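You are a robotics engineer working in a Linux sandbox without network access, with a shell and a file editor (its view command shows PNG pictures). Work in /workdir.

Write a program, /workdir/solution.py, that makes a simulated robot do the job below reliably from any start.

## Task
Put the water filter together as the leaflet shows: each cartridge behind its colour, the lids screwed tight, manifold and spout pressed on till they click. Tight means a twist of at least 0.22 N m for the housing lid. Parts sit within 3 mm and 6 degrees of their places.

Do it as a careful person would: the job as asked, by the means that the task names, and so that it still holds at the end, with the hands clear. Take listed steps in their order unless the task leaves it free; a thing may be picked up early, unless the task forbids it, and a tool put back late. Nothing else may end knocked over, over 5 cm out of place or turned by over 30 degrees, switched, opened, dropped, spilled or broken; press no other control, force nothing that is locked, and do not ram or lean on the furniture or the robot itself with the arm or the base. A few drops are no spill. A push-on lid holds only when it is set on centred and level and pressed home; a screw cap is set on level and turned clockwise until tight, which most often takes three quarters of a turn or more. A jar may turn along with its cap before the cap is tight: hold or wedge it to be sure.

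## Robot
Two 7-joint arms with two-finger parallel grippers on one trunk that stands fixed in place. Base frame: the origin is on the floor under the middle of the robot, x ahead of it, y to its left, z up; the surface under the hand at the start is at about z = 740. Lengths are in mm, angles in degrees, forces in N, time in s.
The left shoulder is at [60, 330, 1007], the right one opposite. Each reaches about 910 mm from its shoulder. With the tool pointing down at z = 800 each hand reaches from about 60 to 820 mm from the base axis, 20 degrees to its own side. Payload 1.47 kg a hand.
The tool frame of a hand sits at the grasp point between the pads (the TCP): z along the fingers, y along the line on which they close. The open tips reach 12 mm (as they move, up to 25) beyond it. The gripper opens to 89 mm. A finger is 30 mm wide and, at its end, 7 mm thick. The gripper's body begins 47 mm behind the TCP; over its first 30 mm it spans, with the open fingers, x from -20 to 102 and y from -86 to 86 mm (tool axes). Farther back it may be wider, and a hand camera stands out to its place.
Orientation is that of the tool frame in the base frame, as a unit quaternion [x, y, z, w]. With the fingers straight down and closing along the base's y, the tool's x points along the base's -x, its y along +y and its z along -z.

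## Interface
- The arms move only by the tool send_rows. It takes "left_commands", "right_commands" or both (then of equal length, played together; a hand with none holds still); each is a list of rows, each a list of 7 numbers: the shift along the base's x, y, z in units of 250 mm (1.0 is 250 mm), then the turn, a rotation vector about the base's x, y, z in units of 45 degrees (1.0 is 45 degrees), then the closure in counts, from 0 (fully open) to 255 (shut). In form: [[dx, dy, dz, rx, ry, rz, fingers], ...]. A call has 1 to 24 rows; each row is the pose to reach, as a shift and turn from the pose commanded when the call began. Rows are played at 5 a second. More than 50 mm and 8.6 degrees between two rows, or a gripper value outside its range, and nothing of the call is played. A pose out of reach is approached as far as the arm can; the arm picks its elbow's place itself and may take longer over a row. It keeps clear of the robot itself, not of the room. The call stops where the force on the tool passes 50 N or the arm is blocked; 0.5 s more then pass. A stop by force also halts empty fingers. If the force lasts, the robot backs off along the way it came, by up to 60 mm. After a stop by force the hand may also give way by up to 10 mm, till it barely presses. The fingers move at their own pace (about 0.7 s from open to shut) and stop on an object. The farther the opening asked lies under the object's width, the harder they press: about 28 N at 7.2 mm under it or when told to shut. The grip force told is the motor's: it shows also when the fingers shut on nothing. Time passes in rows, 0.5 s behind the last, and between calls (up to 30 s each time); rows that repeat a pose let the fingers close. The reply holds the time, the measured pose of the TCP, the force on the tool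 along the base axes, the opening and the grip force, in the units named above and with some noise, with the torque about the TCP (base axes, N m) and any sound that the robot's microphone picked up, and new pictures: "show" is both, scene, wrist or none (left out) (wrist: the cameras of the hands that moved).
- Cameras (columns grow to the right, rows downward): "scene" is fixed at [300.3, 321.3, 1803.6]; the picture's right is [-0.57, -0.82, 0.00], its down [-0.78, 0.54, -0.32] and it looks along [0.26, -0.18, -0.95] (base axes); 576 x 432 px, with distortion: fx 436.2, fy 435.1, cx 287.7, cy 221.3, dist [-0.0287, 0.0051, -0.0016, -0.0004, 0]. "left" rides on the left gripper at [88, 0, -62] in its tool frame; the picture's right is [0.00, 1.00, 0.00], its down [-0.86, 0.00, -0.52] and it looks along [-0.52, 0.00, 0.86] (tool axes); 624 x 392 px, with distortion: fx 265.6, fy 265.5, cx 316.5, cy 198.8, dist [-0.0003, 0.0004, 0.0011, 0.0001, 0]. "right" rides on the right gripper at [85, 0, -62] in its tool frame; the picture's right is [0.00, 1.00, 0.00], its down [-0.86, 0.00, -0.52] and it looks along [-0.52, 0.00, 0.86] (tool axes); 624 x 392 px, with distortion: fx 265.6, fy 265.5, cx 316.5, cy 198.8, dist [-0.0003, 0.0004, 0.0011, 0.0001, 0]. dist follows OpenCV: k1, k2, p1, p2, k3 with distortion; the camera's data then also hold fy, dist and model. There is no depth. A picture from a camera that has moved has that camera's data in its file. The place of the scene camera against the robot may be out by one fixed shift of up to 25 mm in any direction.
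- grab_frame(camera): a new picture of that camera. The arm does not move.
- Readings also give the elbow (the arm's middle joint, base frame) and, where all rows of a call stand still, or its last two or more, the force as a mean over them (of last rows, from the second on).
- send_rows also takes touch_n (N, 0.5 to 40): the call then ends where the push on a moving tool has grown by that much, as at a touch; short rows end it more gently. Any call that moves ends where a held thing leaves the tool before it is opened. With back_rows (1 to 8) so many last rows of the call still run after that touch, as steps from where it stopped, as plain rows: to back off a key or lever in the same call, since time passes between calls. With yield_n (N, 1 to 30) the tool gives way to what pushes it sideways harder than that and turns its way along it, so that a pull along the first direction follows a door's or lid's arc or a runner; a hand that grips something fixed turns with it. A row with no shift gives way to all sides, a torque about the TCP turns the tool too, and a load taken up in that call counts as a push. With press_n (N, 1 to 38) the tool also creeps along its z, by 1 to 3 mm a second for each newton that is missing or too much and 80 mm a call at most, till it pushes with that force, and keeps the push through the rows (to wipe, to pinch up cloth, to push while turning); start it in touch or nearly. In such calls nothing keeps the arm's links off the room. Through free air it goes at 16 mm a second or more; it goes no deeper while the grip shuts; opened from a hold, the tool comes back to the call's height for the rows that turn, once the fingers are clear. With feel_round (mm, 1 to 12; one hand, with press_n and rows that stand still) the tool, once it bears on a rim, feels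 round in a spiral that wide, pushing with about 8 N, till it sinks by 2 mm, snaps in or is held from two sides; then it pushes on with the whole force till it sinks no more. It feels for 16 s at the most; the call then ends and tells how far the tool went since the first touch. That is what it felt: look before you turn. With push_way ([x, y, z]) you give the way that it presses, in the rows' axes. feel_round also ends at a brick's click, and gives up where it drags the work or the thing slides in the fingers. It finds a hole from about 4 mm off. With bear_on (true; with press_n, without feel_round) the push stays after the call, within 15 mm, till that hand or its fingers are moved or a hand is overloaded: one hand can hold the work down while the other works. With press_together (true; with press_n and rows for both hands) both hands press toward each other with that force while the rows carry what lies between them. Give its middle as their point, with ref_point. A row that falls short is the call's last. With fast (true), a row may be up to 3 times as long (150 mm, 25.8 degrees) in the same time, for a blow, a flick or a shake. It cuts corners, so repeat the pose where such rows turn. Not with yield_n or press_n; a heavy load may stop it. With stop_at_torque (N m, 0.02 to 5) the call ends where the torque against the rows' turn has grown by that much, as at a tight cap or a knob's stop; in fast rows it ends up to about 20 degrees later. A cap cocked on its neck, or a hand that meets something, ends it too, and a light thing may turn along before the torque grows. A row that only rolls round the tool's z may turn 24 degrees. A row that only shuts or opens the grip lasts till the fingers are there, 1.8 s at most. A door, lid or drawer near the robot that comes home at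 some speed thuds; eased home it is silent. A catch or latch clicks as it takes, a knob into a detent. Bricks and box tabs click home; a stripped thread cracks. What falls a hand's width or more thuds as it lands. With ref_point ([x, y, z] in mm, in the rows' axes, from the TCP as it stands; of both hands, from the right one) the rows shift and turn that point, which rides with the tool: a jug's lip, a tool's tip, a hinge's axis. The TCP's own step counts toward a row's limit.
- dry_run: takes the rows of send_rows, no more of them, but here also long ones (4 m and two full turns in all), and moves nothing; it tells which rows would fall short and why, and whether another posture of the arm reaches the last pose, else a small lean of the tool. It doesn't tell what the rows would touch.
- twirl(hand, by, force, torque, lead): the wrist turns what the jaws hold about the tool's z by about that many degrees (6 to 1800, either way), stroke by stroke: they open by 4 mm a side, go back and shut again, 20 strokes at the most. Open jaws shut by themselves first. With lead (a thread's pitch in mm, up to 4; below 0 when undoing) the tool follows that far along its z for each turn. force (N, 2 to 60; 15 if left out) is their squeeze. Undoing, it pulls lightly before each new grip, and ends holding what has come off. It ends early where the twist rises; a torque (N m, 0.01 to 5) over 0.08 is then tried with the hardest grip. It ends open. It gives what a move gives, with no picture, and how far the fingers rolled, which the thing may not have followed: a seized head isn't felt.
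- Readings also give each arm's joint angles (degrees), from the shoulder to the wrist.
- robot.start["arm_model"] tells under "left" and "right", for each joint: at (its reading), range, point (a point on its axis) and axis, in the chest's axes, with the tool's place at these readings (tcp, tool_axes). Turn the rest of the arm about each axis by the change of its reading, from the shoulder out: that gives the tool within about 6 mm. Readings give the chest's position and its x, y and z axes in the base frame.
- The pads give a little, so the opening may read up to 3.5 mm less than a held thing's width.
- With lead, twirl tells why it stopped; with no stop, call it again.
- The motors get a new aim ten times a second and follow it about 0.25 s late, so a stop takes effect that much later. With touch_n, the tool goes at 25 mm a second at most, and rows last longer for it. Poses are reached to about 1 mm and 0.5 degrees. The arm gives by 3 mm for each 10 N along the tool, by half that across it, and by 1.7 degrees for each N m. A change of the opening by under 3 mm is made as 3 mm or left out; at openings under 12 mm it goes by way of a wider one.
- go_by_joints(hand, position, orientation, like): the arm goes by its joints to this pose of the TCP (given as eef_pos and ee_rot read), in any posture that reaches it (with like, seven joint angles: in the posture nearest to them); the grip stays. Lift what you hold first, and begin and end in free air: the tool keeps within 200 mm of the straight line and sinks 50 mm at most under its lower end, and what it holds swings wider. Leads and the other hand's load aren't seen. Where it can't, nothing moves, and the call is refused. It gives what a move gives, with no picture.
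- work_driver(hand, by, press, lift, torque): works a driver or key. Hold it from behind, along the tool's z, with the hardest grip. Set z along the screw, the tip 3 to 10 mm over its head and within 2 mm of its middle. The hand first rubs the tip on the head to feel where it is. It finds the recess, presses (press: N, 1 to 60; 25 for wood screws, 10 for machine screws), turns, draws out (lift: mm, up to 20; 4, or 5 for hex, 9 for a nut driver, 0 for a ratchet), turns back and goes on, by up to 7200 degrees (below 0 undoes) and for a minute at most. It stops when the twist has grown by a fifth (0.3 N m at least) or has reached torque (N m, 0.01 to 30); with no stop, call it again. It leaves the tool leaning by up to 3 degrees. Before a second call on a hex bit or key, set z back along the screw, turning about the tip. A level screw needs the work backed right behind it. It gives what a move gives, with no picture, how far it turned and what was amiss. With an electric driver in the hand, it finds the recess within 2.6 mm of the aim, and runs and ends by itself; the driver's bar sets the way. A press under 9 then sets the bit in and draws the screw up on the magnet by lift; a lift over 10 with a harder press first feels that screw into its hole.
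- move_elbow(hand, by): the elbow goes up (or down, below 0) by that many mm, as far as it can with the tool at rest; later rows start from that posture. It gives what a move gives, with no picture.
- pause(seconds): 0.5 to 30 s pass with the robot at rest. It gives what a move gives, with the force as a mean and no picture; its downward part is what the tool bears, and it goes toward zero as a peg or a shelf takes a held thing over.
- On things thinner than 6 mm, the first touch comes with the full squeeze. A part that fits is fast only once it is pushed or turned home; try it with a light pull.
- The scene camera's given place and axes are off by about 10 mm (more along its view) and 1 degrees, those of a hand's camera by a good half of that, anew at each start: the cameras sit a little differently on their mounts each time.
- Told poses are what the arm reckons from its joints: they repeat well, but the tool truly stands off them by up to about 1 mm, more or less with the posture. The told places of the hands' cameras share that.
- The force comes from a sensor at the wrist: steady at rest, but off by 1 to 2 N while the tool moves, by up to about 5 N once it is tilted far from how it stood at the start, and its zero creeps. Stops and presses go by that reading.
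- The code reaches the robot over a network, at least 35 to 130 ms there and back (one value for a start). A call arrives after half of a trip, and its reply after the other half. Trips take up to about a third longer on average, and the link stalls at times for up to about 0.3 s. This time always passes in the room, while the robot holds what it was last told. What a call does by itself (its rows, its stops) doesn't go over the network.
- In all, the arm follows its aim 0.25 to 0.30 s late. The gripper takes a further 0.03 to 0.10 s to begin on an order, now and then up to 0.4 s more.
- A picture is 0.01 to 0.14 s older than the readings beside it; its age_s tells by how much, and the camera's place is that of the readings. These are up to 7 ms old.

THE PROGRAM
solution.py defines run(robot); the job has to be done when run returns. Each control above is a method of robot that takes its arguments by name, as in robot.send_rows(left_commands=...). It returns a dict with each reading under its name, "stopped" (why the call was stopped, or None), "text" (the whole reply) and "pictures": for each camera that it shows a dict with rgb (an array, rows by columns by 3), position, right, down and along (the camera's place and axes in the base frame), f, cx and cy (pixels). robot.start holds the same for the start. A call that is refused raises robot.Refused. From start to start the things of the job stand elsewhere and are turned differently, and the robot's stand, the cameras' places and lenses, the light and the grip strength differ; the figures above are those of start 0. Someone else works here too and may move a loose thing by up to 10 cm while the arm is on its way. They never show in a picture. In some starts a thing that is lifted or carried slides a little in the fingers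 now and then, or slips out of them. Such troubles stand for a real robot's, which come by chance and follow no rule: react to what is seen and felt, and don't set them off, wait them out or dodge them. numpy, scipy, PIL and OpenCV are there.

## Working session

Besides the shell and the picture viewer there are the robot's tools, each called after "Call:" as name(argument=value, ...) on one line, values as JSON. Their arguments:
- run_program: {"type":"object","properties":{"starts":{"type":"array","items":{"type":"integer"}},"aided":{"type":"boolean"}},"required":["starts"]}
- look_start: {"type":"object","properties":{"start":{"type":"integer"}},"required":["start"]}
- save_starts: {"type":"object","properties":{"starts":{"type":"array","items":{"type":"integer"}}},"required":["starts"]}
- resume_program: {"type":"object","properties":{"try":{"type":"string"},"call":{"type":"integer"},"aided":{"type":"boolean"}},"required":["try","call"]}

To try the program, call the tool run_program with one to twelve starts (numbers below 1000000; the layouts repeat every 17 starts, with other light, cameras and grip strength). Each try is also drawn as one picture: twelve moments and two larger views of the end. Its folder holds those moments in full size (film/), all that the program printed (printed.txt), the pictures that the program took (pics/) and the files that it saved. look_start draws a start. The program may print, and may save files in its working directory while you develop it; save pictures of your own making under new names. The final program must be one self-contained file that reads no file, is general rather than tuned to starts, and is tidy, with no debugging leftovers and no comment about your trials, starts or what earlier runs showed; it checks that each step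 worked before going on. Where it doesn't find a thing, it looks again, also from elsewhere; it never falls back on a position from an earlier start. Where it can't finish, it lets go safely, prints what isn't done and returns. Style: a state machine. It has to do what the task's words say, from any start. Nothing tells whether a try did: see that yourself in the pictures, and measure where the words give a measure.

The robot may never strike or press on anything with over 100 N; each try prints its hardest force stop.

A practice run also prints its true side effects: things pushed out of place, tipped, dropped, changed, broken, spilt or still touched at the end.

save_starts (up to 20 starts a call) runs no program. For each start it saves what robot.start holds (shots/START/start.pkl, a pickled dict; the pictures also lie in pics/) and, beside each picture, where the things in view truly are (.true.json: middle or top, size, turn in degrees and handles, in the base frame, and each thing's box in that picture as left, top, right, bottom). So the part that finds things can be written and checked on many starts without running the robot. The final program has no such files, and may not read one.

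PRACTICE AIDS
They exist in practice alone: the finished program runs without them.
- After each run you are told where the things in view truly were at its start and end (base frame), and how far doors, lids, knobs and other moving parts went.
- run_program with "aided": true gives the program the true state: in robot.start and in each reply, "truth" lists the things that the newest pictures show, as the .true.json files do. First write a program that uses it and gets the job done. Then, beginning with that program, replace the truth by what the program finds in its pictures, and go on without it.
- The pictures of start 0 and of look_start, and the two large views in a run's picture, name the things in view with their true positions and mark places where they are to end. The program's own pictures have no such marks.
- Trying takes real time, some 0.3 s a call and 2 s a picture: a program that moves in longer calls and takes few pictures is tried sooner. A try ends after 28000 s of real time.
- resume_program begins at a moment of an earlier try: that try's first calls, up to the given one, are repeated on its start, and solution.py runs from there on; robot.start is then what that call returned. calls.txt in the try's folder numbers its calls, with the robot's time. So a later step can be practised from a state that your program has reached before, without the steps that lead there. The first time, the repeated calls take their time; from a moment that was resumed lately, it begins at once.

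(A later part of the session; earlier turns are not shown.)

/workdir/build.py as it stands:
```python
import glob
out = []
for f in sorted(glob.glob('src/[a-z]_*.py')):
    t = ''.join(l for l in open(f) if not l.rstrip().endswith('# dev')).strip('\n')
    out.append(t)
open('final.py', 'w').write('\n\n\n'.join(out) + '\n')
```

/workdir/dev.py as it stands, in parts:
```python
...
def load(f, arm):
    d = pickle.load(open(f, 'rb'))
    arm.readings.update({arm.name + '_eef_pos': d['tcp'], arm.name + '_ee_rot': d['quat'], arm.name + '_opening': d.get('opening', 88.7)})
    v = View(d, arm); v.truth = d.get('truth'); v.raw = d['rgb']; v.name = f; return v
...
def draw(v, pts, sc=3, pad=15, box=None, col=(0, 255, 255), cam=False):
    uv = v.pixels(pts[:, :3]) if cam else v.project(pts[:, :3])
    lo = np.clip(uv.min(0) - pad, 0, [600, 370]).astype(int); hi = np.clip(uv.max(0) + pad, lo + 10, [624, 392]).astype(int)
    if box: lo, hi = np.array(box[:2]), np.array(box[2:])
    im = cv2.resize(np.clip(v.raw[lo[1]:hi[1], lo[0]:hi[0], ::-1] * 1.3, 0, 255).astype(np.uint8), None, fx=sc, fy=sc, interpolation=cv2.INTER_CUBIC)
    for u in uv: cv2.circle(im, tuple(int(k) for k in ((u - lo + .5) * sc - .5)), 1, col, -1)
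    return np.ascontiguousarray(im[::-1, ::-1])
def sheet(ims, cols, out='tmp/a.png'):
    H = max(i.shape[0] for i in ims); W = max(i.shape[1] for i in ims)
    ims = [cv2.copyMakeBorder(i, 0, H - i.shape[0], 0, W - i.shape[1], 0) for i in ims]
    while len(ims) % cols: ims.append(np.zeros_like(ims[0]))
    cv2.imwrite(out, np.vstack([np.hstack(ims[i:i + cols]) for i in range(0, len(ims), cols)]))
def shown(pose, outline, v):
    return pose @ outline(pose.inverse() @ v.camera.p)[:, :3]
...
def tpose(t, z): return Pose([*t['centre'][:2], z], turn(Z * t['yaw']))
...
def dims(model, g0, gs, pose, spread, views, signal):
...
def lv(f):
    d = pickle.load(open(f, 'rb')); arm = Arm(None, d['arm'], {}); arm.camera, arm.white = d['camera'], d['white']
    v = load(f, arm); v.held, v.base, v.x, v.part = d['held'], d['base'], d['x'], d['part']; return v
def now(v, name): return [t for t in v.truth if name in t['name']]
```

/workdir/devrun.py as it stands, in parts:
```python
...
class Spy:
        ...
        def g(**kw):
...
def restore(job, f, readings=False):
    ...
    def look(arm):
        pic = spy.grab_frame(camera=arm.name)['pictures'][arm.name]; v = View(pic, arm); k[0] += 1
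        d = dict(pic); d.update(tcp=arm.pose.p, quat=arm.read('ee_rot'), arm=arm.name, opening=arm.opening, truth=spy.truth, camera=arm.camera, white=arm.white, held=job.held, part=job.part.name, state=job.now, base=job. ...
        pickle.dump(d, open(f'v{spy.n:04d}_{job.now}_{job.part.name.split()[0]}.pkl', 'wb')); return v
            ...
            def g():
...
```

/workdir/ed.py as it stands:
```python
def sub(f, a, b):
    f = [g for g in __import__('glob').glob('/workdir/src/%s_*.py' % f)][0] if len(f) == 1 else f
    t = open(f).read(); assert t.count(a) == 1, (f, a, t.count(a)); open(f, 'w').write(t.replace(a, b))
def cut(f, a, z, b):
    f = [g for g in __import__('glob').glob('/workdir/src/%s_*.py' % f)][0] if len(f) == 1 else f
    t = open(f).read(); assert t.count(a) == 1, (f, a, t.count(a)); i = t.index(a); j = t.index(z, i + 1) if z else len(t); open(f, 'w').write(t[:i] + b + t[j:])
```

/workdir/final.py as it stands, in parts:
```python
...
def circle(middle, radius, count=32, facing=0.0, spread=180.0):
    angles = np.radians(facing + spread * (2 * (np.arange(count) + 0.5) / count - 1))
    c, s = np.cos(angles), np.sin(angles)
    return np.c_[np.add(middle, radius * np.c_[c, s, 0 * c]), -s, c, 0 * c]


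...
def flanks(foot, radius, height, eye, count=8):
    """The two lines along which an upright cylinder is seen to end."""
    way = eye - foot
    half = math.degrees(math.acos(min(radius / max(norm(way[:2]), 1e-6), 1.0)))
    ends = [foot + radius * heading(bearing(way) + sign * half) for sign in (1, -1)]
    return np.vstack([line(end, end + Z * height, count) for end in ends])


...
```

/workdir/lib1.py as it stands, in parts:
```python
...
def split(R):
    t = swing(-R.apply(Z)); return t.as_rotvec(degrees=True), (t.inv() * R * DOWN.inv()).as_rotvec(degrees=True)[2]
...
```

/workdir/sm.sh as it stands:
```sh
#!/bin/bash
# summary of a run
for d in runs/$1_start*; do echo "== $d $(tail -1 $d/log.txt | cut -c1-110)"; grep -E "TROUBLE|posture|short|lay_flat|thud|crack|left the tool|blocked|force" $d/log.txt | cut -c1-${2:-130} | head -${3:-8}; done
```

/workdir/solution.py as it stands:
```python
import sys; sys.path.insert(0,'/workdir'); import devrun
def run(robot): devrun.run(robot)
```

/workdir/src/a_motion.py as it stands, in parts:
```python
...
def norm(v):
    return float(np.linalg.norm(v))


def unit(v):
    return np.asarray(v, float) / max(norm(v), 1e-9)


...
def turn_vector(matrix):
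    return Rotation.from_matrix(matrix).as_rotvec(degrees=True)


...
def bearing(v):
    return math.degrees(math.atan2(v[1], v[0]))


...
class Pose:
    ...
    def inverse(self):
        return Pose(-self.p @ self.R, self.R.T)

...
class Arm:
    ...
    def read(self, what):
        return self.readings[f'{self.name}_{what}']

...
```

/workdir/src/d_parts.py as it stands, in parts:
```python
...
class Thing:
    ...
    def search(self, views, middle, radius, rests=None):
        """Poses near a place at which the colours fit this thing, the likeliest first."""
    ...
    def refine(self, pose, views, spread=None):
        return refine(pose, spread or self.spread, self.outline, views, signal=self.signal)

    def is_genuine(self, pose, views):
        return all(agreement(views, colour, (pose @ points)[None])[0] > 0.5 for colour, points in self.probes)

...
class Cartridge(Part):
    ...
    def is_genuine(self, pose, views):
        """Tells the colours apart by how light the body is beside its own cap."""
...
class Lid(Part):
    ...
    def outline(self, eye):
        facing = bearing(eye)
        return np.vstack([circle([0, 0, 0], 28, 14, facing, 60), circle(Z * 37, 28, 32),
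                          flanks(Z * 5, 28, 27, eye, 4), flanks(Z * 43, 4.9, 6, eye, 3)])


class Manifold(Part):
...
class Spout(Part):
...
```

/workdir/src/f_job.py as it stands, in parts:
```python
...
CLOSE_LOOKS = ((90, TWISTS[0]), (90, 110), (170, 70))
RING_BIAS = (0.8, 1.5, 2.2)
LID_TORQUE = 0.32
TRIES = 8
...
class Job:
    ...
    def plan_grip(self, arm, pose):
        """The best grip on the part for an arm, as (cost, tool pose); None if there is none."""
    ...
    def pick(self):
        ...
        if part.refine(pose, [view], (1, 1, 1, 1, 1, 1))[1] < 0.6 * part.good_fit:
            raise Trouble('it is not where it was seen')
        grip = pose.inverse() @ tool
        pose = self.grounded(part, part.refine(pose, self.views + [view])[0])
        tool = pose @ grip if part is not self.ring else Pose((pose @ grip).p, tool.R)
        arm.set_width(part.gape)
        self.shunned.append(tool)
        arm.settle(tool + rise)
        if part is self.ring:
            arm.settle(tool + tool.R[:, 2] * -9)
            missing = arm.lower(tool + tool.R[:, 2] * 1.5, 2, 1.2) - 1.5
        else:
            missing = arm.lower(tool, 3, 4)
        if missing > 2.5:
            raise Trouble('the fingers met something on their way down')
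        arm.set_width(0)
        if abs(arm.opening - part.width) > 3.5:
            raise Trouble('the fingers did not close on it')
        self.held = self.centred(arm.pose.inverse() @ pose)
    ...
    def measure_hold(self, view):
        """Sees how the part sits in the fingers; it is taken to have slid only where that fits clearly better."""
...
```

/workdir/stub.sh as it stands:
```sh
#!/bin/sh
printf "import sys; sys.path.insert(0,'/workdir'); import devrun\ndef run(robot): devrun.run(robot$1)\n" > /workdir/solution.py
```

```bash
cd /workdir; ./sm.sh 033 120 6
```

```text
== runs/033_start10    > Not done: sealing ring on housing 2, sealing ring on housing 3, lid on housing 1, lid on housing 2, lid o
   TROUBLE there is no way to grip it left [ 630.9  459.4 1047.2] 88.8
   TROUBLE there is no way to grip it left [630.9 458.7 987.7] 88.8
   TROUBLE there is no way to grip it left [630.  458.6 973.4] 88.8
   TROUBLE there is no way to grip it left [630.3 459.  973. ] 88.8
   TROUBLE there is no way to grip it left [630.6 459.6 988.2] 88.8
   TROUBLE there is no way to grip it left [ 630.1  459.  1036.6] 88.8
== runs/033_start11    > The water filter is put together.
   #40 posture left [83.7, -17.9, -72.9, 103.8, -17.2, 82.0, -106.2]
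== runs/033_start12    > The water filter is put together.
== runs/033_start13    > Not done: sealing ring on housing 3, lid on housing 1, lid on housing 2, lid on housing 3, manifold, spou
   TROUBLE there is no way to grip it left [738.3 367.3 987.1] 88.9
   TROUBLE there is no way to grip it left [745.2 367.3 973.1] 88.9
   TROUBLE there is no way to grip it left [740.1 366.3 987.8] 88.9
   TROUBLE there is no way to grip it left [740.4 366.1 987.8] 88.9
   TROUBLE there is no way to grip it left [ 714.8  364.7 1046.1] 88.9
   TROUBLE there is no way to grip it left [ 715.2  365.5 1045.5] 88.9
== runs/033_start14    > Not done: spout
   #41 posture left [82.1, -16.8, -71.9, 104.0, -16.4, 81.6, -106.7]
   #131 posture left [63.3, -7.7, -81.0, 175.5, -0.5, -18.0, -18.8]
   TROUBLE there is no way to grip it right [ 606.8 -347.3  934.8] 88.3
   TROUBLE there is no way to grip it right [ 605.3 -346.3  936.1] 88.3
   TROUBLE there is no way to grip it right [ 606.8 -346.8  935.1] 88.3
   TROUBLE there is no way to grip it right [ 605.6 -347.3  935.3] 88.3
== runs/033_start15    > Not done: spout
   #36 posture left [80.2, -20.7, -103.0, 91.1, -20.1, 84.3, -137.4]
   #403 send_rows stopped: stopped in row 11 (right hand): the held thing left the tool; the commanded pose is now the m
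   TROUBLE it slipped out of the fingers right [610.7 -17.4 918.8] 0.0
   TROUBLE it is not where it was seen left [ 675.9  480.  1014.1] 88.4
   TROUBLE it is not where it was seen left [ 676.4  481.  1014.7] 88.4
   TROUBLE it is nowhere to be seen left [ 600.1   99.  1069.4] 88.4
== runs/033_start2    > Not done: sealing ring on housing 2, sealing ring on housing 3, lid on housing 1, lid on housing 2, lid o
   #128 posture left [54.5, -10.3, -75.8, 172.6, -2.5, -16.1, -108.6]
#171 247s lay_flat [sealing ring on housing 2]
   #173 short , 1.7, 21.3, -1.1, 88.7, -89.7] right_elbow: [247.0, -103.9, 1059.0] right hand out of reach, approached a
   TROUBLE the arm did not get through right [513.8 220.5 881.9] 9.6
== runs/033_start3    > Not done: lid on housing 3, manifold, spout
   TROUBLE the fingers met something on their way down left [495.1 556.7 779.7] 20.5
   TROUBLE it does not go on right [566.2  94.3 891.3] 55.7
== runs/033_start7    > Not done: spout
   #130 posture left [-81.1, -6.2, 90.1, 166.7, -16.8, -7.7, 12.8]
   #250 posture right [91.3, -27.1, -74.2, 103.0, -26.0, 85.4, -99.1]
   TROUBLE it is not where it was seen right [ 509.9 -343.2  833.5] 88.9
   TROUBLE it is not where it was seen right [ 511.2 -343.2  895.5] 88.9
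   TROUBLE there is no way to grip it right [ 675.8 -288.7  934.9] 88.5
   TROUBLE there is no way to grip it right [ 675.1 -289.   935.2] 88.5
== runs/033_start9    > Not done: manifold, spout
   #38 posture left [82.7, -16.4, -72.8, 103.5, -15.8, 81.9, -107.1]
   #266 posture right [91.5, -27.2, -74.3, 102.8, -26.2, 85.8, -98.9]
   TROUBLE it is not where it was seen right [ 392.6 -238.5  833.8] 88.8
   TROUBLE it is not where it was seen right [ 393.5 -238.1  894.4] 88.8
   TROUBLE the base is not to be seen right [344.6  27.3 940.2] 23.7
```

```bash
cd /workdir && cat > rs.py <<'E'
import sys,glob,re
from collections import defaultdict
R=defaultdict(list)
for d in sorted(glob.glob(f'runs/{sys.argv[1]}_start*')):
    L=open(d+'/log.txt').read().split('\n'); last=''
    for i,l in enumerate(L):
        m=re.match(r'#\d+ \d+s (\w+) \[(.*)\]',l)
        if m:
            if m[1]=='check' and 'ring' in m[2] and last=='set_on':
                q=[x for x in L[i+1:i+4] if x.startswith('   q') or 'TROUBLE' in x]
                if q:
                    t=re.search(r'tilt ([\d.]+)/(\d+) high (\d+)',q[0]); R[m[2][-1]].append('?' if not t else 'ok' if int(t[2])<5 else 'h'+t[3])
            last=m[1]; cur=m[2]
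        h=re.match(r'   hold \[(.*?)\] d \[(.*?)\] \[(.*?)\] before err \[(.*?)\] tilt (\S+) after err \[(.*?)\] tilt (\S+) (\S+)',l)
        if h:
            b=max(abs(float(x)) for x in h[4].split()); a=max(abs(float(x)) for x in h[6].split())
            if b>2.5 or a>2.2: print(d[9:],cur[:14],'d',h[2],'|',h[3],'| before',h[4],h[5],'after',h[6],h[7],h[8])
for k in sorted(R): print(k,R[k])
E
python rs.py 033 | cut -c1-200
```

```text
start11 spout d -0.  -0.  -0.1 | -0. -0.  0. | before -0.8  0.2  2.8 0.4/1 after -0.8  0.2  2.9 0.4/1 0.3
start11 spout d -0.   0.   6.6 |  0.   0.  -0.2 | before -0.6  0.   2.1 0.5/2 after -0.6 -0.  -4.4 0.5/2 0.25
start11 spout d  0.  0. -0. |  0.  -0.  -0.2 | before -0.8  0.2 -4.5 0.3/2 after -0.8  0.1 -4.5 0.3/2 0.37
start11 spout d  0.  0. -0. | -0.   0.   0.2 | before -0.8  0.1 -4.8 0.2/1 after -0.8  0.2 -4.7 0.2/1 0.43
start11 spout d  0.   0.  -0.1 | -0. -0.  0. | before  0.1  0.2 -4.5 0.2/1 after  0.1  0.3 -4.4 0.2/1 0.47
start11 spout d  0. -0.  0. | -0.   0.   0.1 | before -0.2  0.2 -4.6 0.2/1 after -0.2  0.2 -4.6 0.2/1 0.53
start11 spout d -0. -0. -0. | -0.  0.  0. | before -0.3  0.6 -4.8 0.2/2 after -0.3  0.6 -4.8 0.2/2 0.47
start12 sealing ring o d  0.4  0.6 -0.9 | -0.8 -0.6 -0.4 | before -2.3  0.4 -3.5 0.2/0 after -2.1 -0.2 -2.6 1.0/0 0.93
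start12 lid on housing d  0.7  0.6 -1.6 |  0.   0.8 -0.  | before 0.3 0.  0.9 0.1/0 after -0.2  0.5  2.5 0.9/0 0.65
start12 lid on housing d  0. -0. -0. | -0.   0.2  0.  | before -0.4  0.3  2.3 0.3/1 after -0.3  0.2  2.3 0.2/1 0.72
start12 lid on housing d  1.4  0.5 -0.2 | -0. -0.  0. | before 0.3 1.  5.2 2.1/8 after -1.2  1.2  5.4 2.1/8 0.44
start12 lid on housing d -0.8  0.  -0.1 | -0.  0.  0. | before -0.4  0.4 -6.5 2.4/2 after  0.4  0.6 -6.4 2.4/2 0.39
start12 lid on housing d  0.  -0.1 -0.  | -0.   0.1  0.  | before -0.2  0.9 -5.3 0.4/0 after -0.2  0.7 -5.2 0.4/0 0.44
start12 lid on housing d  0.3  0.3 -1.5 | 0.  1.3 0.  | before 2.1 0.8 7.4 0.5/0 after 2.3 1.1 8.9 1.7/0 0.69
start15 sealing ring o d  0.2 -0.  -4.5 | 10.8  2.7  0.1 | before  1.1 -1.6 -4.3 22.2/32 after  1.1 -0.2 -0.  27.0/32 0.35
start3 lid on housing d  1.   0.3 -2.2 | -0.   0.8  0.  | before -0.   0.5  0.3 0.2/0 after -0.7  0.8  2.5 0.8/0 0.63
start3 lid on housing d  0.2 -0.  -0.  | -0.   0.1 -0.  | before -0.4 -0.1  2.8 1.0/1 after -0.5 -0.2  2.8 1.1/1 0.79
start3 lid on housing d  0.1 -0.   0.1 | -0.   0.1  0.  | before -0.8  0.4  2.6 0.9/0 after -0.9  0.4  2.5 1.0/0 0.72
start3 lid on housing d  1.  -0.5  0.5 |  0. -0. -0. | before -0.2  0.6  5.7 1.0/1 after -1.2  0.2  5.2 1.0/1 0.69
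start3 lid on housing d -0.2  0.   0.1 | -0.  0.  0. | before -1.3  0.3  3.3 0.4/1 after -1.1  0.3  3.2 0.5/1 0.59
start3 lid on housing d -0.2  0.1  0.1 | -0.   0.1 -0.  | before -1.1 -0.1  2.4 0.1/1 after -0.8 -0.   2.3 0.2/1 0.65
start3 lid on housing d 0.1 0.5 0.2 | -0.   0.1 -0.  | before -1.5 -0.   3.  0.3/0 after -1.5  0.5  2.8 0.4/0 0.62
start3 lid on housing d -0.1  0.   0.3 | -0.   0.2  0.  | before -1.5  0.7  3.  0.2/0 after -1.2  0.7  2.7 0.4/0 0.68
start7 orange cartrid d 0.9 0.3 3.3 | 0.  0.1 0.  | before 1.4 0.8 3.2 0.2/0 after  0.7  1.1 -0.1 0.3/0 0.82
start7 manifold d -0.1  0.2  2.1 | -0.   0.3  0.  | before -0.7 -0.3  2.9 0.2/0 after -0.5 -0.6  0.8 0.4/0 0.78
start9 orange cartrid d 0.5 0.3 3.6 | 0.  0.6 0.  | before  0.7 -0.   3.8 0.2/0 after 0.7 0.2 0.1 0.5/0 0.85
start9 lid on housing d  0.7  0.1 -0.7 | -0.   1.1  0.  | before 1.1 0.6 2.6 0.4/0 after 1.  0.7 3.3 0.9/0 0.7
1 ['h284', 'h9', 'ok', 'ok', 'h175', 'h10', 'ok', 'h12', 'h161', 'h158']
2 ['h345', 'ok', 'ok', 'ok', 'h39', 'h28', 'h345', 'ok']
3 ['h279', 'h39', 'h318', 'ok', 'h352', 'ok', 'h347']
```

```bash
cd /workdir
cat > t3.py <<'E'
from dev import *
ims=[]; S=Lid()
for f in [sorted(glob.glob(f'runs/{r}/v*align_lid.pkl'))[k] for r,k in (('033_start3',0),('033_start12',0),('029_start0',0))]:
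    v=lv(f); print(f, v.held.p)
    ims.append(draw(v, shown(v.tool@v.held, S.outline, v), sc=3, pad=35))
sheet(ims,3)
E
python t3.py
```

```text
runs/033_start3/v0293_align_lid.pkl [-0.05850528  0.         32.00040805]
runs/033_start12/v0254_align_lid.pkl [ 0.36339217  0.         30.89814674]
runs/029_start0/v0262_align_lid.pkl [-0.41359523  0.         33.80318407]
```

View /workdir/tmp/a.png

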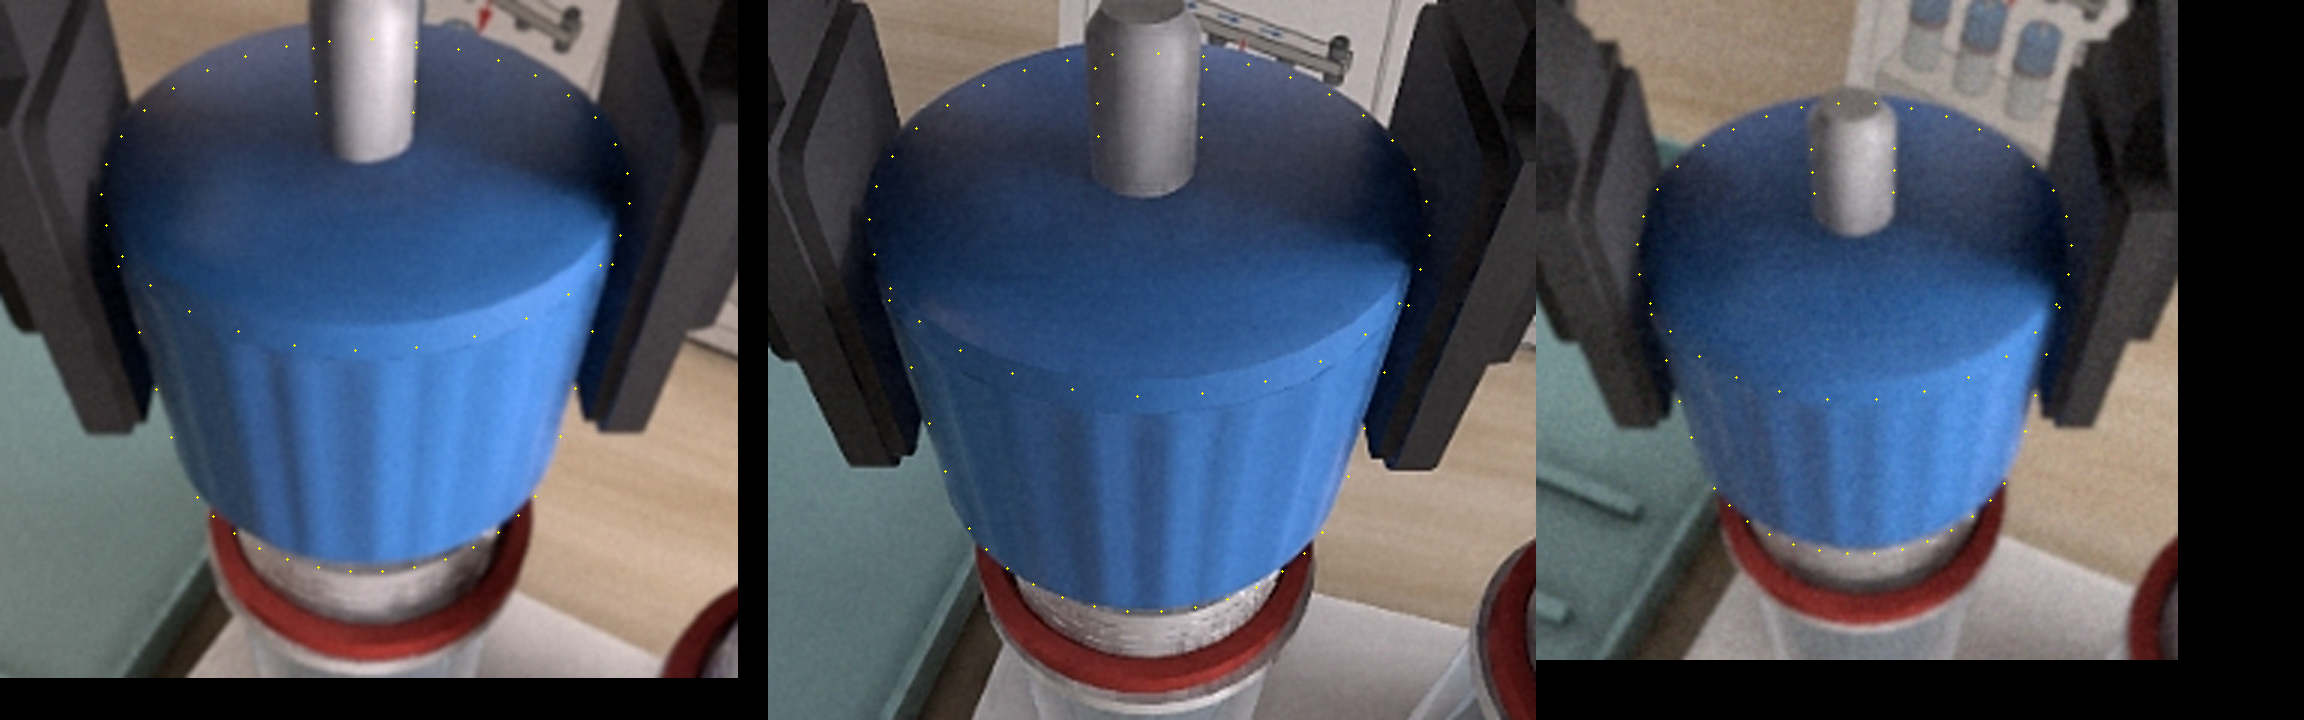

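```bash
cd /workdir && cat > t3.py <<'E'
from dev import *
def firsts(part, runs=('029','033')):
    for r in runs:
        for d in sorted(glob.glob(f'runs/{r}_start*')):
            vs=sorted(glob.glob(d+'/v*.pkl'))
            for a,b in zip(vs,vs[1:]):
                if a.endswith(f'pick_{part}.pkl') and b.endswith(f'align_{part}.pkl'): yield b
if __name__=='__main__':
    def model(g, eye):
        f=bearing(eye)
        return np.vstack([circle(Z*0, g[0], 14, f, 60), circle(Z*g[1], g[2], 16, f+180, 80), circle(Z*g[3], g[2], 12, f, 70), circle(Z*g[4], 4.9, 6, f, 60), circle(Z*g[5], 4.3, 6, f+180, 60), flanks(Z*43,g[6],6,eye,3)])
    G=[]
    for f in firsts('lid'):
        v=lv(f); g,p,q=dims(model,[27.7,38.3,28,38.3,40,53,4.9],[1,1,.3,1,1,1,.3],v.tool@v.held,(.3,.5,.1,0,0,0),[v],'vivid'); G.append([*g,q])
    G=np.array(G); print(len(G), np.median(G,0).round(2), G.std(0).round(2))
E
python t3.py
```

```text
39 [28.21 38.14 27.38 37.87 39.46 53.07  5.01  0.94] [0.57 0.58 0.55 0.72 0.4  0.36 0.14 0.04]
```

```bash
cd /workdir && python - <<'E'
from ed import *
sub('d', """        return np.vstack([circle([0, 0, 0], 28, 14, facing, 60), circle(Z * 37, 28, 32),
                          flanks(Z * 5, 28, 27, eye, 4), flanks(Z * 43, 4.9, 6, eye, 3)])""",
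"""        return np.vstack([circle([0, 0, 0], 28.1, 14, facing, 60), circle(Z * 38, 27.5, 32),
                          flanks(Z * 5, 28, 27, eye, 4), flanks(Z * 43, 5, 6, eye, 3),
                          circle(Z * 39.5, 5, 5, facing, 60), circle(Z * 53, 4.3, 5, facing + 180, 60)])""")
sub('f', """        if part is self.ring:
            tool = tool + unit(tool @ self.held.p - tool.p - Z * (tool @ self.held.p - tool.p)[2]) * RING_BIAS[SLOTS.index(self.step.x)]
""", "")
sub('f', "RING_BIAS = (0.8, 1.5, 2.2)\n", "")
E
cat > t4.py <<'E'
from t3 import *
import sys, types
name=sys.argv[1]; P={'lid':Lid(),'spout':Spout(),'manifold':Manifold(),'white':Cartridge('white')}[name]
c={'lid':[0,0,26.5],'spout':[33,0,49.3],'manifold':[0,0,21],'white':[0,0,50]}[name]
E=[]
for f in firsts(name):
    v=lv(f); j=types.SimpleNamespace(part=P,arm=v.arm,held=v.held); q=Job.measure_hold(j,v)
    T=np.array([t['centre'] for t in now(v,{'lid':'housing lid','white':'sedim'}.get(name,name))]); e=lambda h:(lambda d:d[np.argmin(np.linalg.norm(d,axis=1))])(v.tool@h@c-T)
    E.append([*e(v.held),*e(j.held),*(j.held.p-v.held.p),turn_vector(j.held.R@v.held.R.T)[1],q])
E=np.array(E); print(E.mean(0).round(2)); print(E.std(0).round(2)); print(E.min(0).round(2)); print(E.max(0).round(2))
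E
python t4.py lid;  python t4.py spout; python t4.py manifold
```

```text
[ 0.05  0.07  0.08  0.59  0.27  0.28 -0.54  0.16 -0.2   0.05  0.84]
[0.65 0.48 1.48 0.6  0.54 1.48 0.49 0.33 0.27 0.59 0.12]
[-1.03 -0.84 -3.4  -0.15 -0.65 -3.42 -1.46 -1.   -1.08 -0.38  0.43]
[2.06 1.24 7.4  3.01 1.84 7.58 1.62 0.78 0.42 3.64 0.94]
[-0.   -0.37  0.73 -0.   -0.15 -7.43  0.01  0.01  8.16  0.    0.28]
[0.41 0.75 1.17 0.45 0.6  7.29 0.04 0.   6.39 0.   0.08]
[ -0.38  -1.44  -1.69  -0.37  -1.31 -16.93  -0.04   0.    -0.05  -0.     0.11]
[ 0.8   0.61  1.76  0.89  0.48  1.69  0.08  0.01 15.24  0.    0.35]
[-0.47 -0.46 -0.02 -0.44 -0.55  0.45 -0.46  0.06 -0.47 -0.09  0.76]
[0.47 0.4  1.   0.53 0.59 0.54 0.49 0.4  0.87 0.19 0.08]
[-1.17 -1.1  -1.1  -1.39 -1.22 -0.41 -1.4  -0.98 -1.18 -0.37  0.58]
[0.51 0.36 2.9  0.32 0.77 1.5  0.18 0.65 2.12 0.3  0.85]
```

```bash
cd /workdir && grep -B3 -A3 "TROUBLE it is not where" runs/033_start7/log.txt | cut -c1-140 | head -20; python - <<'E'
from dev import *
ims=[]
fs=sorted(glob.glob('runs/033_start9/v*align_manifold.pkl'))
print(fs)
for f in fs[:2]:
    v=lv(f); ims.append(np.ascontiguousarray(v.raw[::-1,::-1,::-1])); print(f, refine(v.base,(4,4,0,0,0,1),label_outline,[v])[1])
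fs=sorted(glob.glob('runs/033_start7/v*pick_lid.pkl')); print(fs)
for f in fs[2:4]:
    v=lv(f); ims.append(np.ascontiguousarray(v.raw[::-1,::-1,::-1]))
sheet(ims,2)
E
```

```text
   #250 posture right [91.3, -27.1, -74.2, 103.0, -26.0, 85.4, -99.1]
   right [ 510.4 -343.2  746. ] err [ 0.4 -0.2  0.5] tilt 0.0/0
#253 360s pick [lid on housing 1]
   TROUBLE it is not where it was seen right [ 509.9 -343.2  833.5] 88.9
   > lid on housing 1: it is not where it was seen
#255 361s recover [lid on housing 1]
#257 363s find [lid on housing 1]
   TROUBLE it is not where it was seen right [ 511.2 -343.2  895.5] 88.9
   > lid on housing 1: it is not where it was seen
#259 364s recover [lid on housing 1]
#261 366s find [lid on housing 1]
['runs/033_start9/v0390_align_manifold.pkl', 'runs/033_start9/v0392_align_manifold.pkl', 'runs/033_start9/v0394_align_manifold.pkl', 'runs/033_start9/v0396_align_manifold.pkl']
runs/033_start9/v0390_align_manifold.pkl 0.4
runs/033_start9/v0392_align_manifold.pkl 0.38333333333333336
['runs/033_start7/v0255_pick_lid.pkl', 'runs/033_start7/v0265_pick_lid.pkl', 'runs/033_start7/v0294_pick_lid.pkl', 'runs/033_start7/v0332_pick_lid.pkl']
```

View /workdir/tmp/a.png

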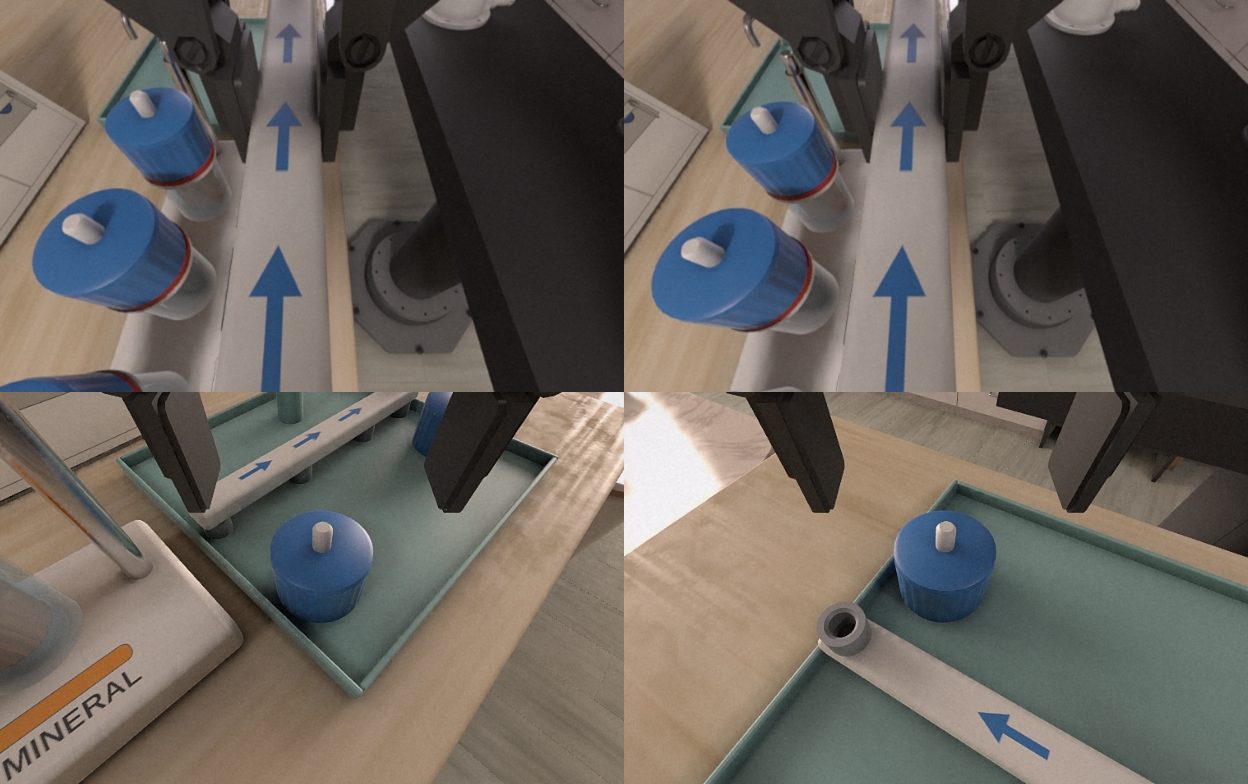

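```bash
cd /workdir && cat >> t4.py <<'E'
fs=list(firsts(name)); bad=[k for k in range(len(E)) if abs(E[k,3:6]).max()>2]
for k in bad: print(fs[k],E[k].round(1))
E
python t4.py lid | tail -3; python - <<'E'
from dev import *
ims=[]
for f in ('runs/033_start7/v0253_find_lid.pkl','runs/033_start7/v0255_pick_lid.pkl'):
    v=lv(f); t=min(now(v,'housing lid'),key=lambda t:t['centre'][1]); ims.append(draw(v, shown(tpose(t,746), Lid().outline, v), sc=2, pad=90)); print(Lid().refine(tpose(t,746),[v])[1], Lid().is_genuine(tpose(t,746),[v]))
sheet(ims,2)
E
grep -A14 "pick \[lid on housing 3" runs/033_start12/log.txt | cut -c1-170
```

```text
runs/029_start1/v0360_align_lid.pkl [-0.3  1.2 -3.4  1.   1.8 -3.4 -1.5  0.8  0.  -0.4  0.5]
runs/033_start12/v0348_align_lid.pkl [ 2.1  0.8  7.4  3.   1.   7.6 -0.9  0.3 -0.2 -0.   0.9]
runs/033_start9/v0290_align_lid.pkl [ 1.1  0.6  2.6  1.3  0.7  2.3 -0.1  0.1  0.3 -0.1  0.9]
0.9714285714285714 True
0.9714285714285714 True
#363 644s pick [lid on housing 3]
   tool [ 521.8 -223.5  775.2] lean [ 0. -0.  0.] twist 28 opening 55.2 held [-0.2  0.  29.8]
#370 654s align [lid on housing 3]
   hold [ 0.9  0.2 28.1] d [ 1.   0.2 -1.7] [0.  1.1 0. ] before err [ 0.4  0.  -0.1] tilt 0.3/0 after err [-0.2  0.3  1.6] tilt 0.9/0 0.65
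#375 664s set_on [lid on housing 3]
   foot [ 0.2 -0.3  1.6]
#379 669s screw [lid on housing 3]
   #386 twirl stopped: the twist at the wrist rose to the torque asked for 904.0
#388 740s check [lid on housing 3]
   q 0.78 off [ 0.7 -0.4  0.5] err [0.  0.3 1. ] tilt 1.5/0 high 108
#393 750s find [manifold]
   right [ 592.2 -216.3  746. ] err [ 0.2 -0.3  0. ] tilt 0.0/0
#397 757s pick [manifold]
   tool [ 592.5 -216.7  775.3] lean [ 0. -0.  0.] twist 102 opening 23.9 held [-0.3  0.  29.2]
#406 771s align [manifold]
```

View /workdir/tmp/a.png

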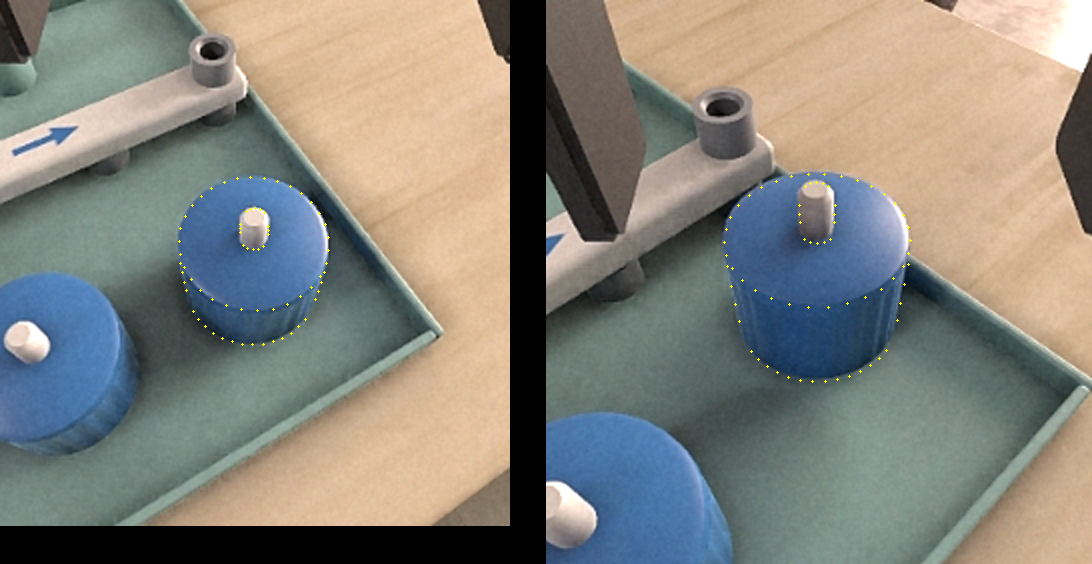

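```bash
cd /workdir && python - <<'E'
from dev import *
for d in sorted(glob.glob('runs/033_start*'))+sorted(glob.glob('runs/029_start*')):
    O={'left':[],'right':[]}
    for f in sorted(glob.glob(d+'/v*.pkl')):
        p=pickle.load(open(f,'rb')); axes=np.array([p['right'],p['down'],p['along']]).T; R=axes@CAMERA.R.T
        O[p['arm']].append((f,(np.array(p['position'])-p['tcp'])@R))
    for a in O:
        if O[a]:
            m=np.median([o for _,o in O[a]],0)
            print(d[5:],a,m.round(1),[(f[-22:-4],(o-m).round(1).tolist()) for f,o in O[a] if norm(o-m)>1.5][:4]) if a=='left' and d.endswith('2') or any(norm(o-m)>1.5 for _,o in O[a]) else 0
E
grep -B12 -A3 "^#349\|^#348\|^#35[0-9]" runs/033_start12/log.txt | cut -c1-170 | head -40
```

```text
033_start10 left [ 86.2   0.5 -63. ] [('v0197_find_sealing', [-0.9, -1.5, 0.8]), ('v0205_find_sealing', [-0.9, -1.2, 0.4]), ('v0211_find_sealing', [-0.3, -1.6, -0.1]), ('v0221_find_sealing', [-0.8, -1.1, 0.6])]
033_start10 right [ 85.1   0.9 -63.3] [('v0012_survey_white', [2.1, 0.3, -0.3]), ('v0015_survey_white', [-0.1, -2.3, -0.8])]
033_start11 right [ 85.3   0.9 -63.4] [('v0014_survey_white', [1.6, 0.2, 0.1]), ('v0017_survey_white', [-0.0, -2.2, -0.2]), ('0372_find_manifold', [1.8, 0.0, -0.0]), ('0376_pick_manifold', [1.2, 0.2, 0.9])]
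033_start12 left [ 85.5  -0.1 -63.1] [('v0029_survey_white', [0.3, 1.4, 0.7]), ('0174_align_sealing', [1.6, -0.0, 0.3]), ('0210_align_sealing', [3.2, -1.0, -3.7]), ('12/v0314_align_lid', [-0.2, -0.2, 1.5])]
033_start12 right [ 85.6  -1.4 -63.5] [('v0012_survey_white', [-1.4, 2.1, 0.2]), ('v0015_survey_white', [2.2, 1.2, 0.3]), ('12/v0348_align_lid', [1.7, -1.2, 7.3]), ('0399_pick_manifold', [-0.7, 1.9, -0.1])]
033_start13 right [ 85.2   0.3 -63.4] [('v0014_survey_white', [1.7, 0.8, 0.0]), ('v0017_survey_white', [0.9, -1.7, 0.1])]
033_start14 right [ 87.1   0.2 -63.5] [('v0016_survey_white', [-1.9, 0.6, 0.1]), ('4/v0417_find_spout', [-0.5, -1.9, 0.3]), ('4/v0423_find_spout', [-0.4, -1.8, 0.1]), ('4/v0429_find_spout', [-1.2, -1.7, -0.1])]
033_start15 left [ 86.7   0.4 -63.1] [('5/v0559_find_spout', [-0.7, -1.3, -0.1]), ('5/v0561_find_spout', [-1.3, -0.8, -0.3])]
033_start15 right [ 86.2   1.4 -63.5] [('v0012_survey_white', [1.4, -1.2, -0.1]), ('v0015_survey_white', [-1.8, -1.6, -0.1]), ('5/v0392_find_spout', [1.4, -1.1, -0.1]), ('5/v0394_pick_spout', [1.6, -1.1, -0.0])]
033_start2 left [ 85.7  -0.1 -62.9] []
033_start2 right [ 86.1  -1.3 -63.5] [('v0011_survey_white', [-2.1, 1.7, -0.4]), ('v0014_survey_white', [1.5, 0.0, -0.8]), ('v0158_find_sealing', [-1.3, 0.9, -0.3]), ('v0160_pick_sealing', [-0.3, 2.4, 0.0])]
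033_start3 left [ 85.8  -0.  -63. ] [('0204_align_sealing', [1.3, 0.1, -1.0])]
033_start3 right [ 85.8  -1.2 -63.4] [('v0008_survey_white', [1.2, 0.3, 1.0]), ('v0012_survey_white', [-0.9, 1.7, 0.5]), ('v0015_survey_white', [1.8, 0.5, -0.1]), ('t3/v0409_align_lid', [0.4, -0.2, 2.2])]
033_start7 right [ 86.4   0.8 -63.4] [('v0015_survey_white', [-1.2, -1.1, 0.0]), ('rt7/v0332_pick_lid', [0.5, -1.5, -0.5]), ('7/v0402_find_spout', [1.3, -0.8, 0.2]), ('7/v0408_find_spout', [0.7, -1.5, 0.1])]
033_start9 right [ 85.1  -0.3 -63.3] [('v0012_survey_white', [0.9, 1.3, 0.4]), ('v0015_survey_white', [1.6, -0.6, 0.3]), ('t9/v0290_align_lid', [0.3, -0.7, 3.2]), ('390_align_manifold', [1.0, 2.2, -0.6])]
029_start0 right [ 86.4   0.  -62.2] [('v0008_survey_white', [1.6, 0.3, 0.3]), ('v0012_survey_white', [-0.1, -1.1, -2.1]), ('0353_pick_manifold', [-0.8, -1.5, 0.7]), ('363_align_manifold', [-1.3, -0.8, -0.8])]
029_start1 right [ 85.1  -0.8 -63.5] [('v0014_survey_white', [-0.1, 2.5, 0.2]), ('v0017_survey_white', [2.1, -0.1, 0.2]), ('t1/v0322_align_lid', [0.6, -0.4, 1.4])]
029_start4 left [ 86.8  -0.1 -63. ] [('0179_check_sealing', [-0.9, 1.4, -0.1])]
029_start4 right [ 86.7   0.9 -63.5] [('v0011_survey_white', [0.8, -1.9, -0.3]), ('v0014_survey_white', [-1.8, -0.4, 0.2]), ('t4/v0382_align_lid', [0.4, -0.1, 2.5]), ('t4/v0390_align_lid', [-1.0, 0.2, -1.6])]
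029_start5 left [ 86.7  -0.2 -63.1] [('0349_pick_manifold', [-0.3, 1.1, 1.6])]
029_start5 right [ 89.1   0.8 -62.5] [('v0012_survey_white', [-0.1, -1.7, -0.2]), ('v0015_survey_white', [-1.7, 0.4, 0.1]), ('5/v0402_find_spout', [-0.5, -1.9, -0.0]), ('5/v0404_pick_spout', [-0.4, -1.9, -0.1])]
029_start6 right [ 86.1   1.2 -63.5] [('v0012_survey_white', [1.3, -1.1, -0.2]), ('v0015_survey_white', [-1.1, -1.3, -0.2]), ('0387_pick_manifold', [1.3, -1.1, 0.3]), ('397_align_manifold', [1.6, -0.5, -0.2])]
029_start7 right [ 85.9   1.1 -63.4] [('v0013_survey_white', [1.4, -0.8, -0.2]), ('v0016_survey_white', [-0.7, -1.4, -0.2]), ('378_align_manifold', [1.4, -0.8, 0.1]), ('382_align_manifold', [1.5, -0.6, 0.3])]
#316 442s set_on [lid on housing 1]
   foot [ 0.2 -1.1 -1.9]
#318 445s screw [lid on housing 1]
   #326 twirl stopped: the twist at the wrist rose to the torque asked for 894.0
#328 526s check [lid on housing 1]
   q 0.79 off [0.9 0.4 0.3] err [-0.7  0.3  0.7] tilt 1.2/0 high 352
#332 533s find [lid on housing 2]
   right [ 520.3 -303.8  746. ] err [0.3 0.2 0.5] tilt 0.0/0
#337 542s pick [lid on housing 2]
   tool [ 520.  -303.5  775.2] lean [ 0. -0.  0.] twist 48 opening 55.2 held [-0.1  0.  30.1]
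#345 554s align [lid on housing 2]
   hold [ 0.2  0.3 28.6] d [ 0.3  0.3 -1.5] [0.  1.3 0. ] before err [2.1 0.8 7.4] tilt 0.5/0 after err [2.3 1.1 8.9] tilt 1.7/0 0.69
#351 564s set_on [lid on housing 2]
   foot [0.1 1.2 1.4]
#354 568s screw [lid on housing 2]
   #355 twirl stopped: the twist at the wrist rose to the torque asked for 892.0
#357 634s check [lid on housing 2]
   q 0.78 off [0.7 0.1 0.5] err [ 0.1 -0.3  1. ] tilt 1.7/0 high 175
#361 641s find [lid on housing 3]
   right [ 521.8 -223.6  746. ] err [0.8 0.4 0.5] tilt 0.0/0
```

```bash
cd /workdir
cat > t5.py <<'E'
from dev import *
import devrun, types
def job_at(f):
    d=pickle.load(open(f,'rb')); j=Job(types.SimpleNamespace(start={})); devrun.restore(j,f,True); return j
if __name__=='__main__':
  ims=[]
  for r,pat in (('033_start10','j01[6-9]*_pick'),('033_start13','j02*_pick'),('033_start2','j01[5-6]*_pick')):
    f=sorted(glob.glob(f'runs/{r}/{pat}.pk'))[-1]; j=job_at(f)
    for p in j.loose[j.ring]:
        print(r,p.p.round(),round(p.tilt),'high',round(bearing(-p.R[:,2])),'in tray',(j.trays[j.left].inverse()@p.p).round(),[ (lambda g:g and round(g[0]))(j.plan_grip(a,p)) for a in (j.left,j.right)])
    n=int(f.split('/j')[1][:4]); v=lv([g for g in sorted(glob.glob(f'runs/{r}/v*find_sealing.pkl')) if int(g.split('/v')[1][:4])<=n][-2]); ims.append(np.ascontiguousarray(v.raw[::-1,::-1,::-1]))
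  sheet(ims,3)
E
python t5.py
```

```text
033_start10 [630. 459. 755.] 24 high -179 in tray [ 51. 143.  15.] [None, None]
033_start10 [394. 496. 747.] 6 high 22 in tray [ 13. -93.   7.] [None, None]
033_start13 [805. 370. 742.] 0 high -180 in tray [-10. 168.   2.] [None, None]
033_start2 [632. 212. 753.] 23 high 86 in tray [148.  97.  13.] [None, 52]
033_start2 [671. 499. 742.] 21 high -120 in tray [-139.  136.    2.] [None, None]
```

View /workdir/tmp/a.png

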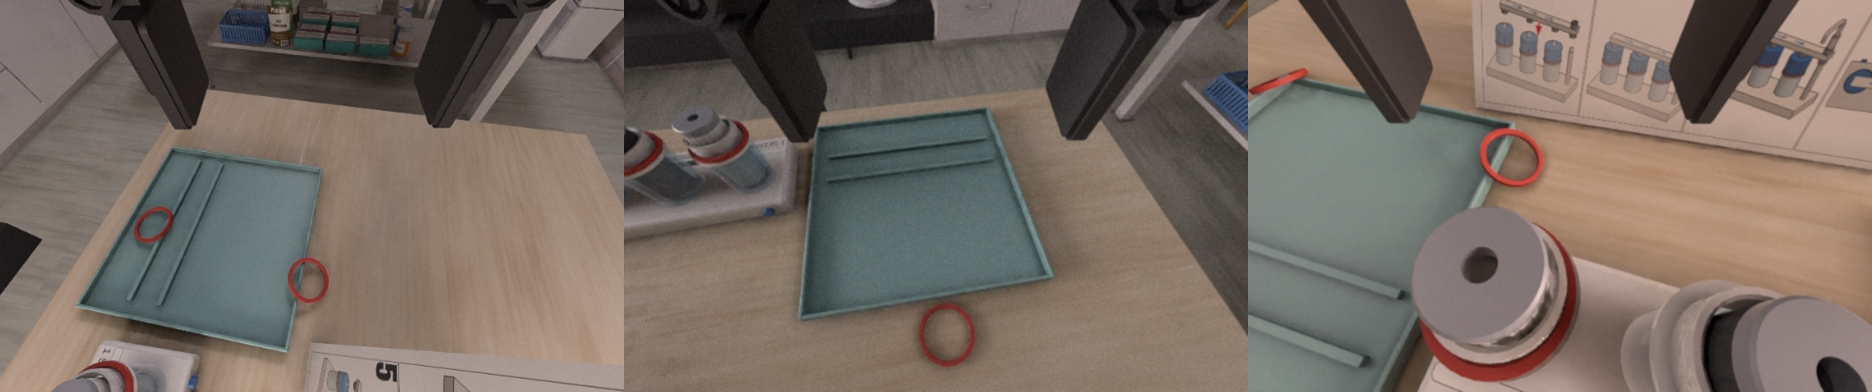

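```bash
cd /workdir && cat > bm.py <<'E'
import sys,glob,pickle,numpy as np
for d in sys.argv[1:]:
    last=None; lf=''
    for f in sorted(glob.glob(f'runs/{d}/v*.pkl')):
        t=[t for t in pickle.load(open(f,'rb'))['truth'] if 'base' in t['name']]
        if not t: continue
        p=np.array([*t[0]['centre'][:2],t[0]['yaw']])
        if last is not None and np.abs(p-last).max()>=2: print(d,lf,'->',f.split('/')[-1][:-4],p-last)
        last=p; lf=f.split('/')[-1][:-4]
E
python bm.py 029_start0 033_start12 033_start3 029_start7 029_start4; grep -B1 -A3 "set_on \[spout" runs/033_start11/log.txt | cut -c1-120 | grep foot
```

```text
029_start0 v0262_align_lid -> v0278_check_lid [-7. -2. -3.]
033_start12 v0283_align_lid -> v0293_align_lid [ 3. 20. -2.]
033_start3 v0361_align_lid -> v0371_align_lid [-2.  0. -1.]
033_start3 v0389_align_lid -> v0399_align_lid [-2.  0. -1.]
033_start3 v0428_align_lid -> v0436_align_lid [-2. -1. -1.]
029_start7 v0279_align_lid -> v0299_check_lid [-2.  1.  1.]
029_start4 v0371_align_lid -> v0380_align_lid [-2.  0. -1.]
   foot [ 0.6  0.1 22.4]
   foot [ 0.5  1.1 22.4]
   foot [ 1.8  0.5 23.1]
   foot [-1.4 -0.3 23.9]
   foot [-0.4  1.5 22.7]
   foot [ 0.4 -1.5 22.4]
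   foot [ 1.5  1.5 23.3]
   foot [-1.4 -1.1 -2.1]
```

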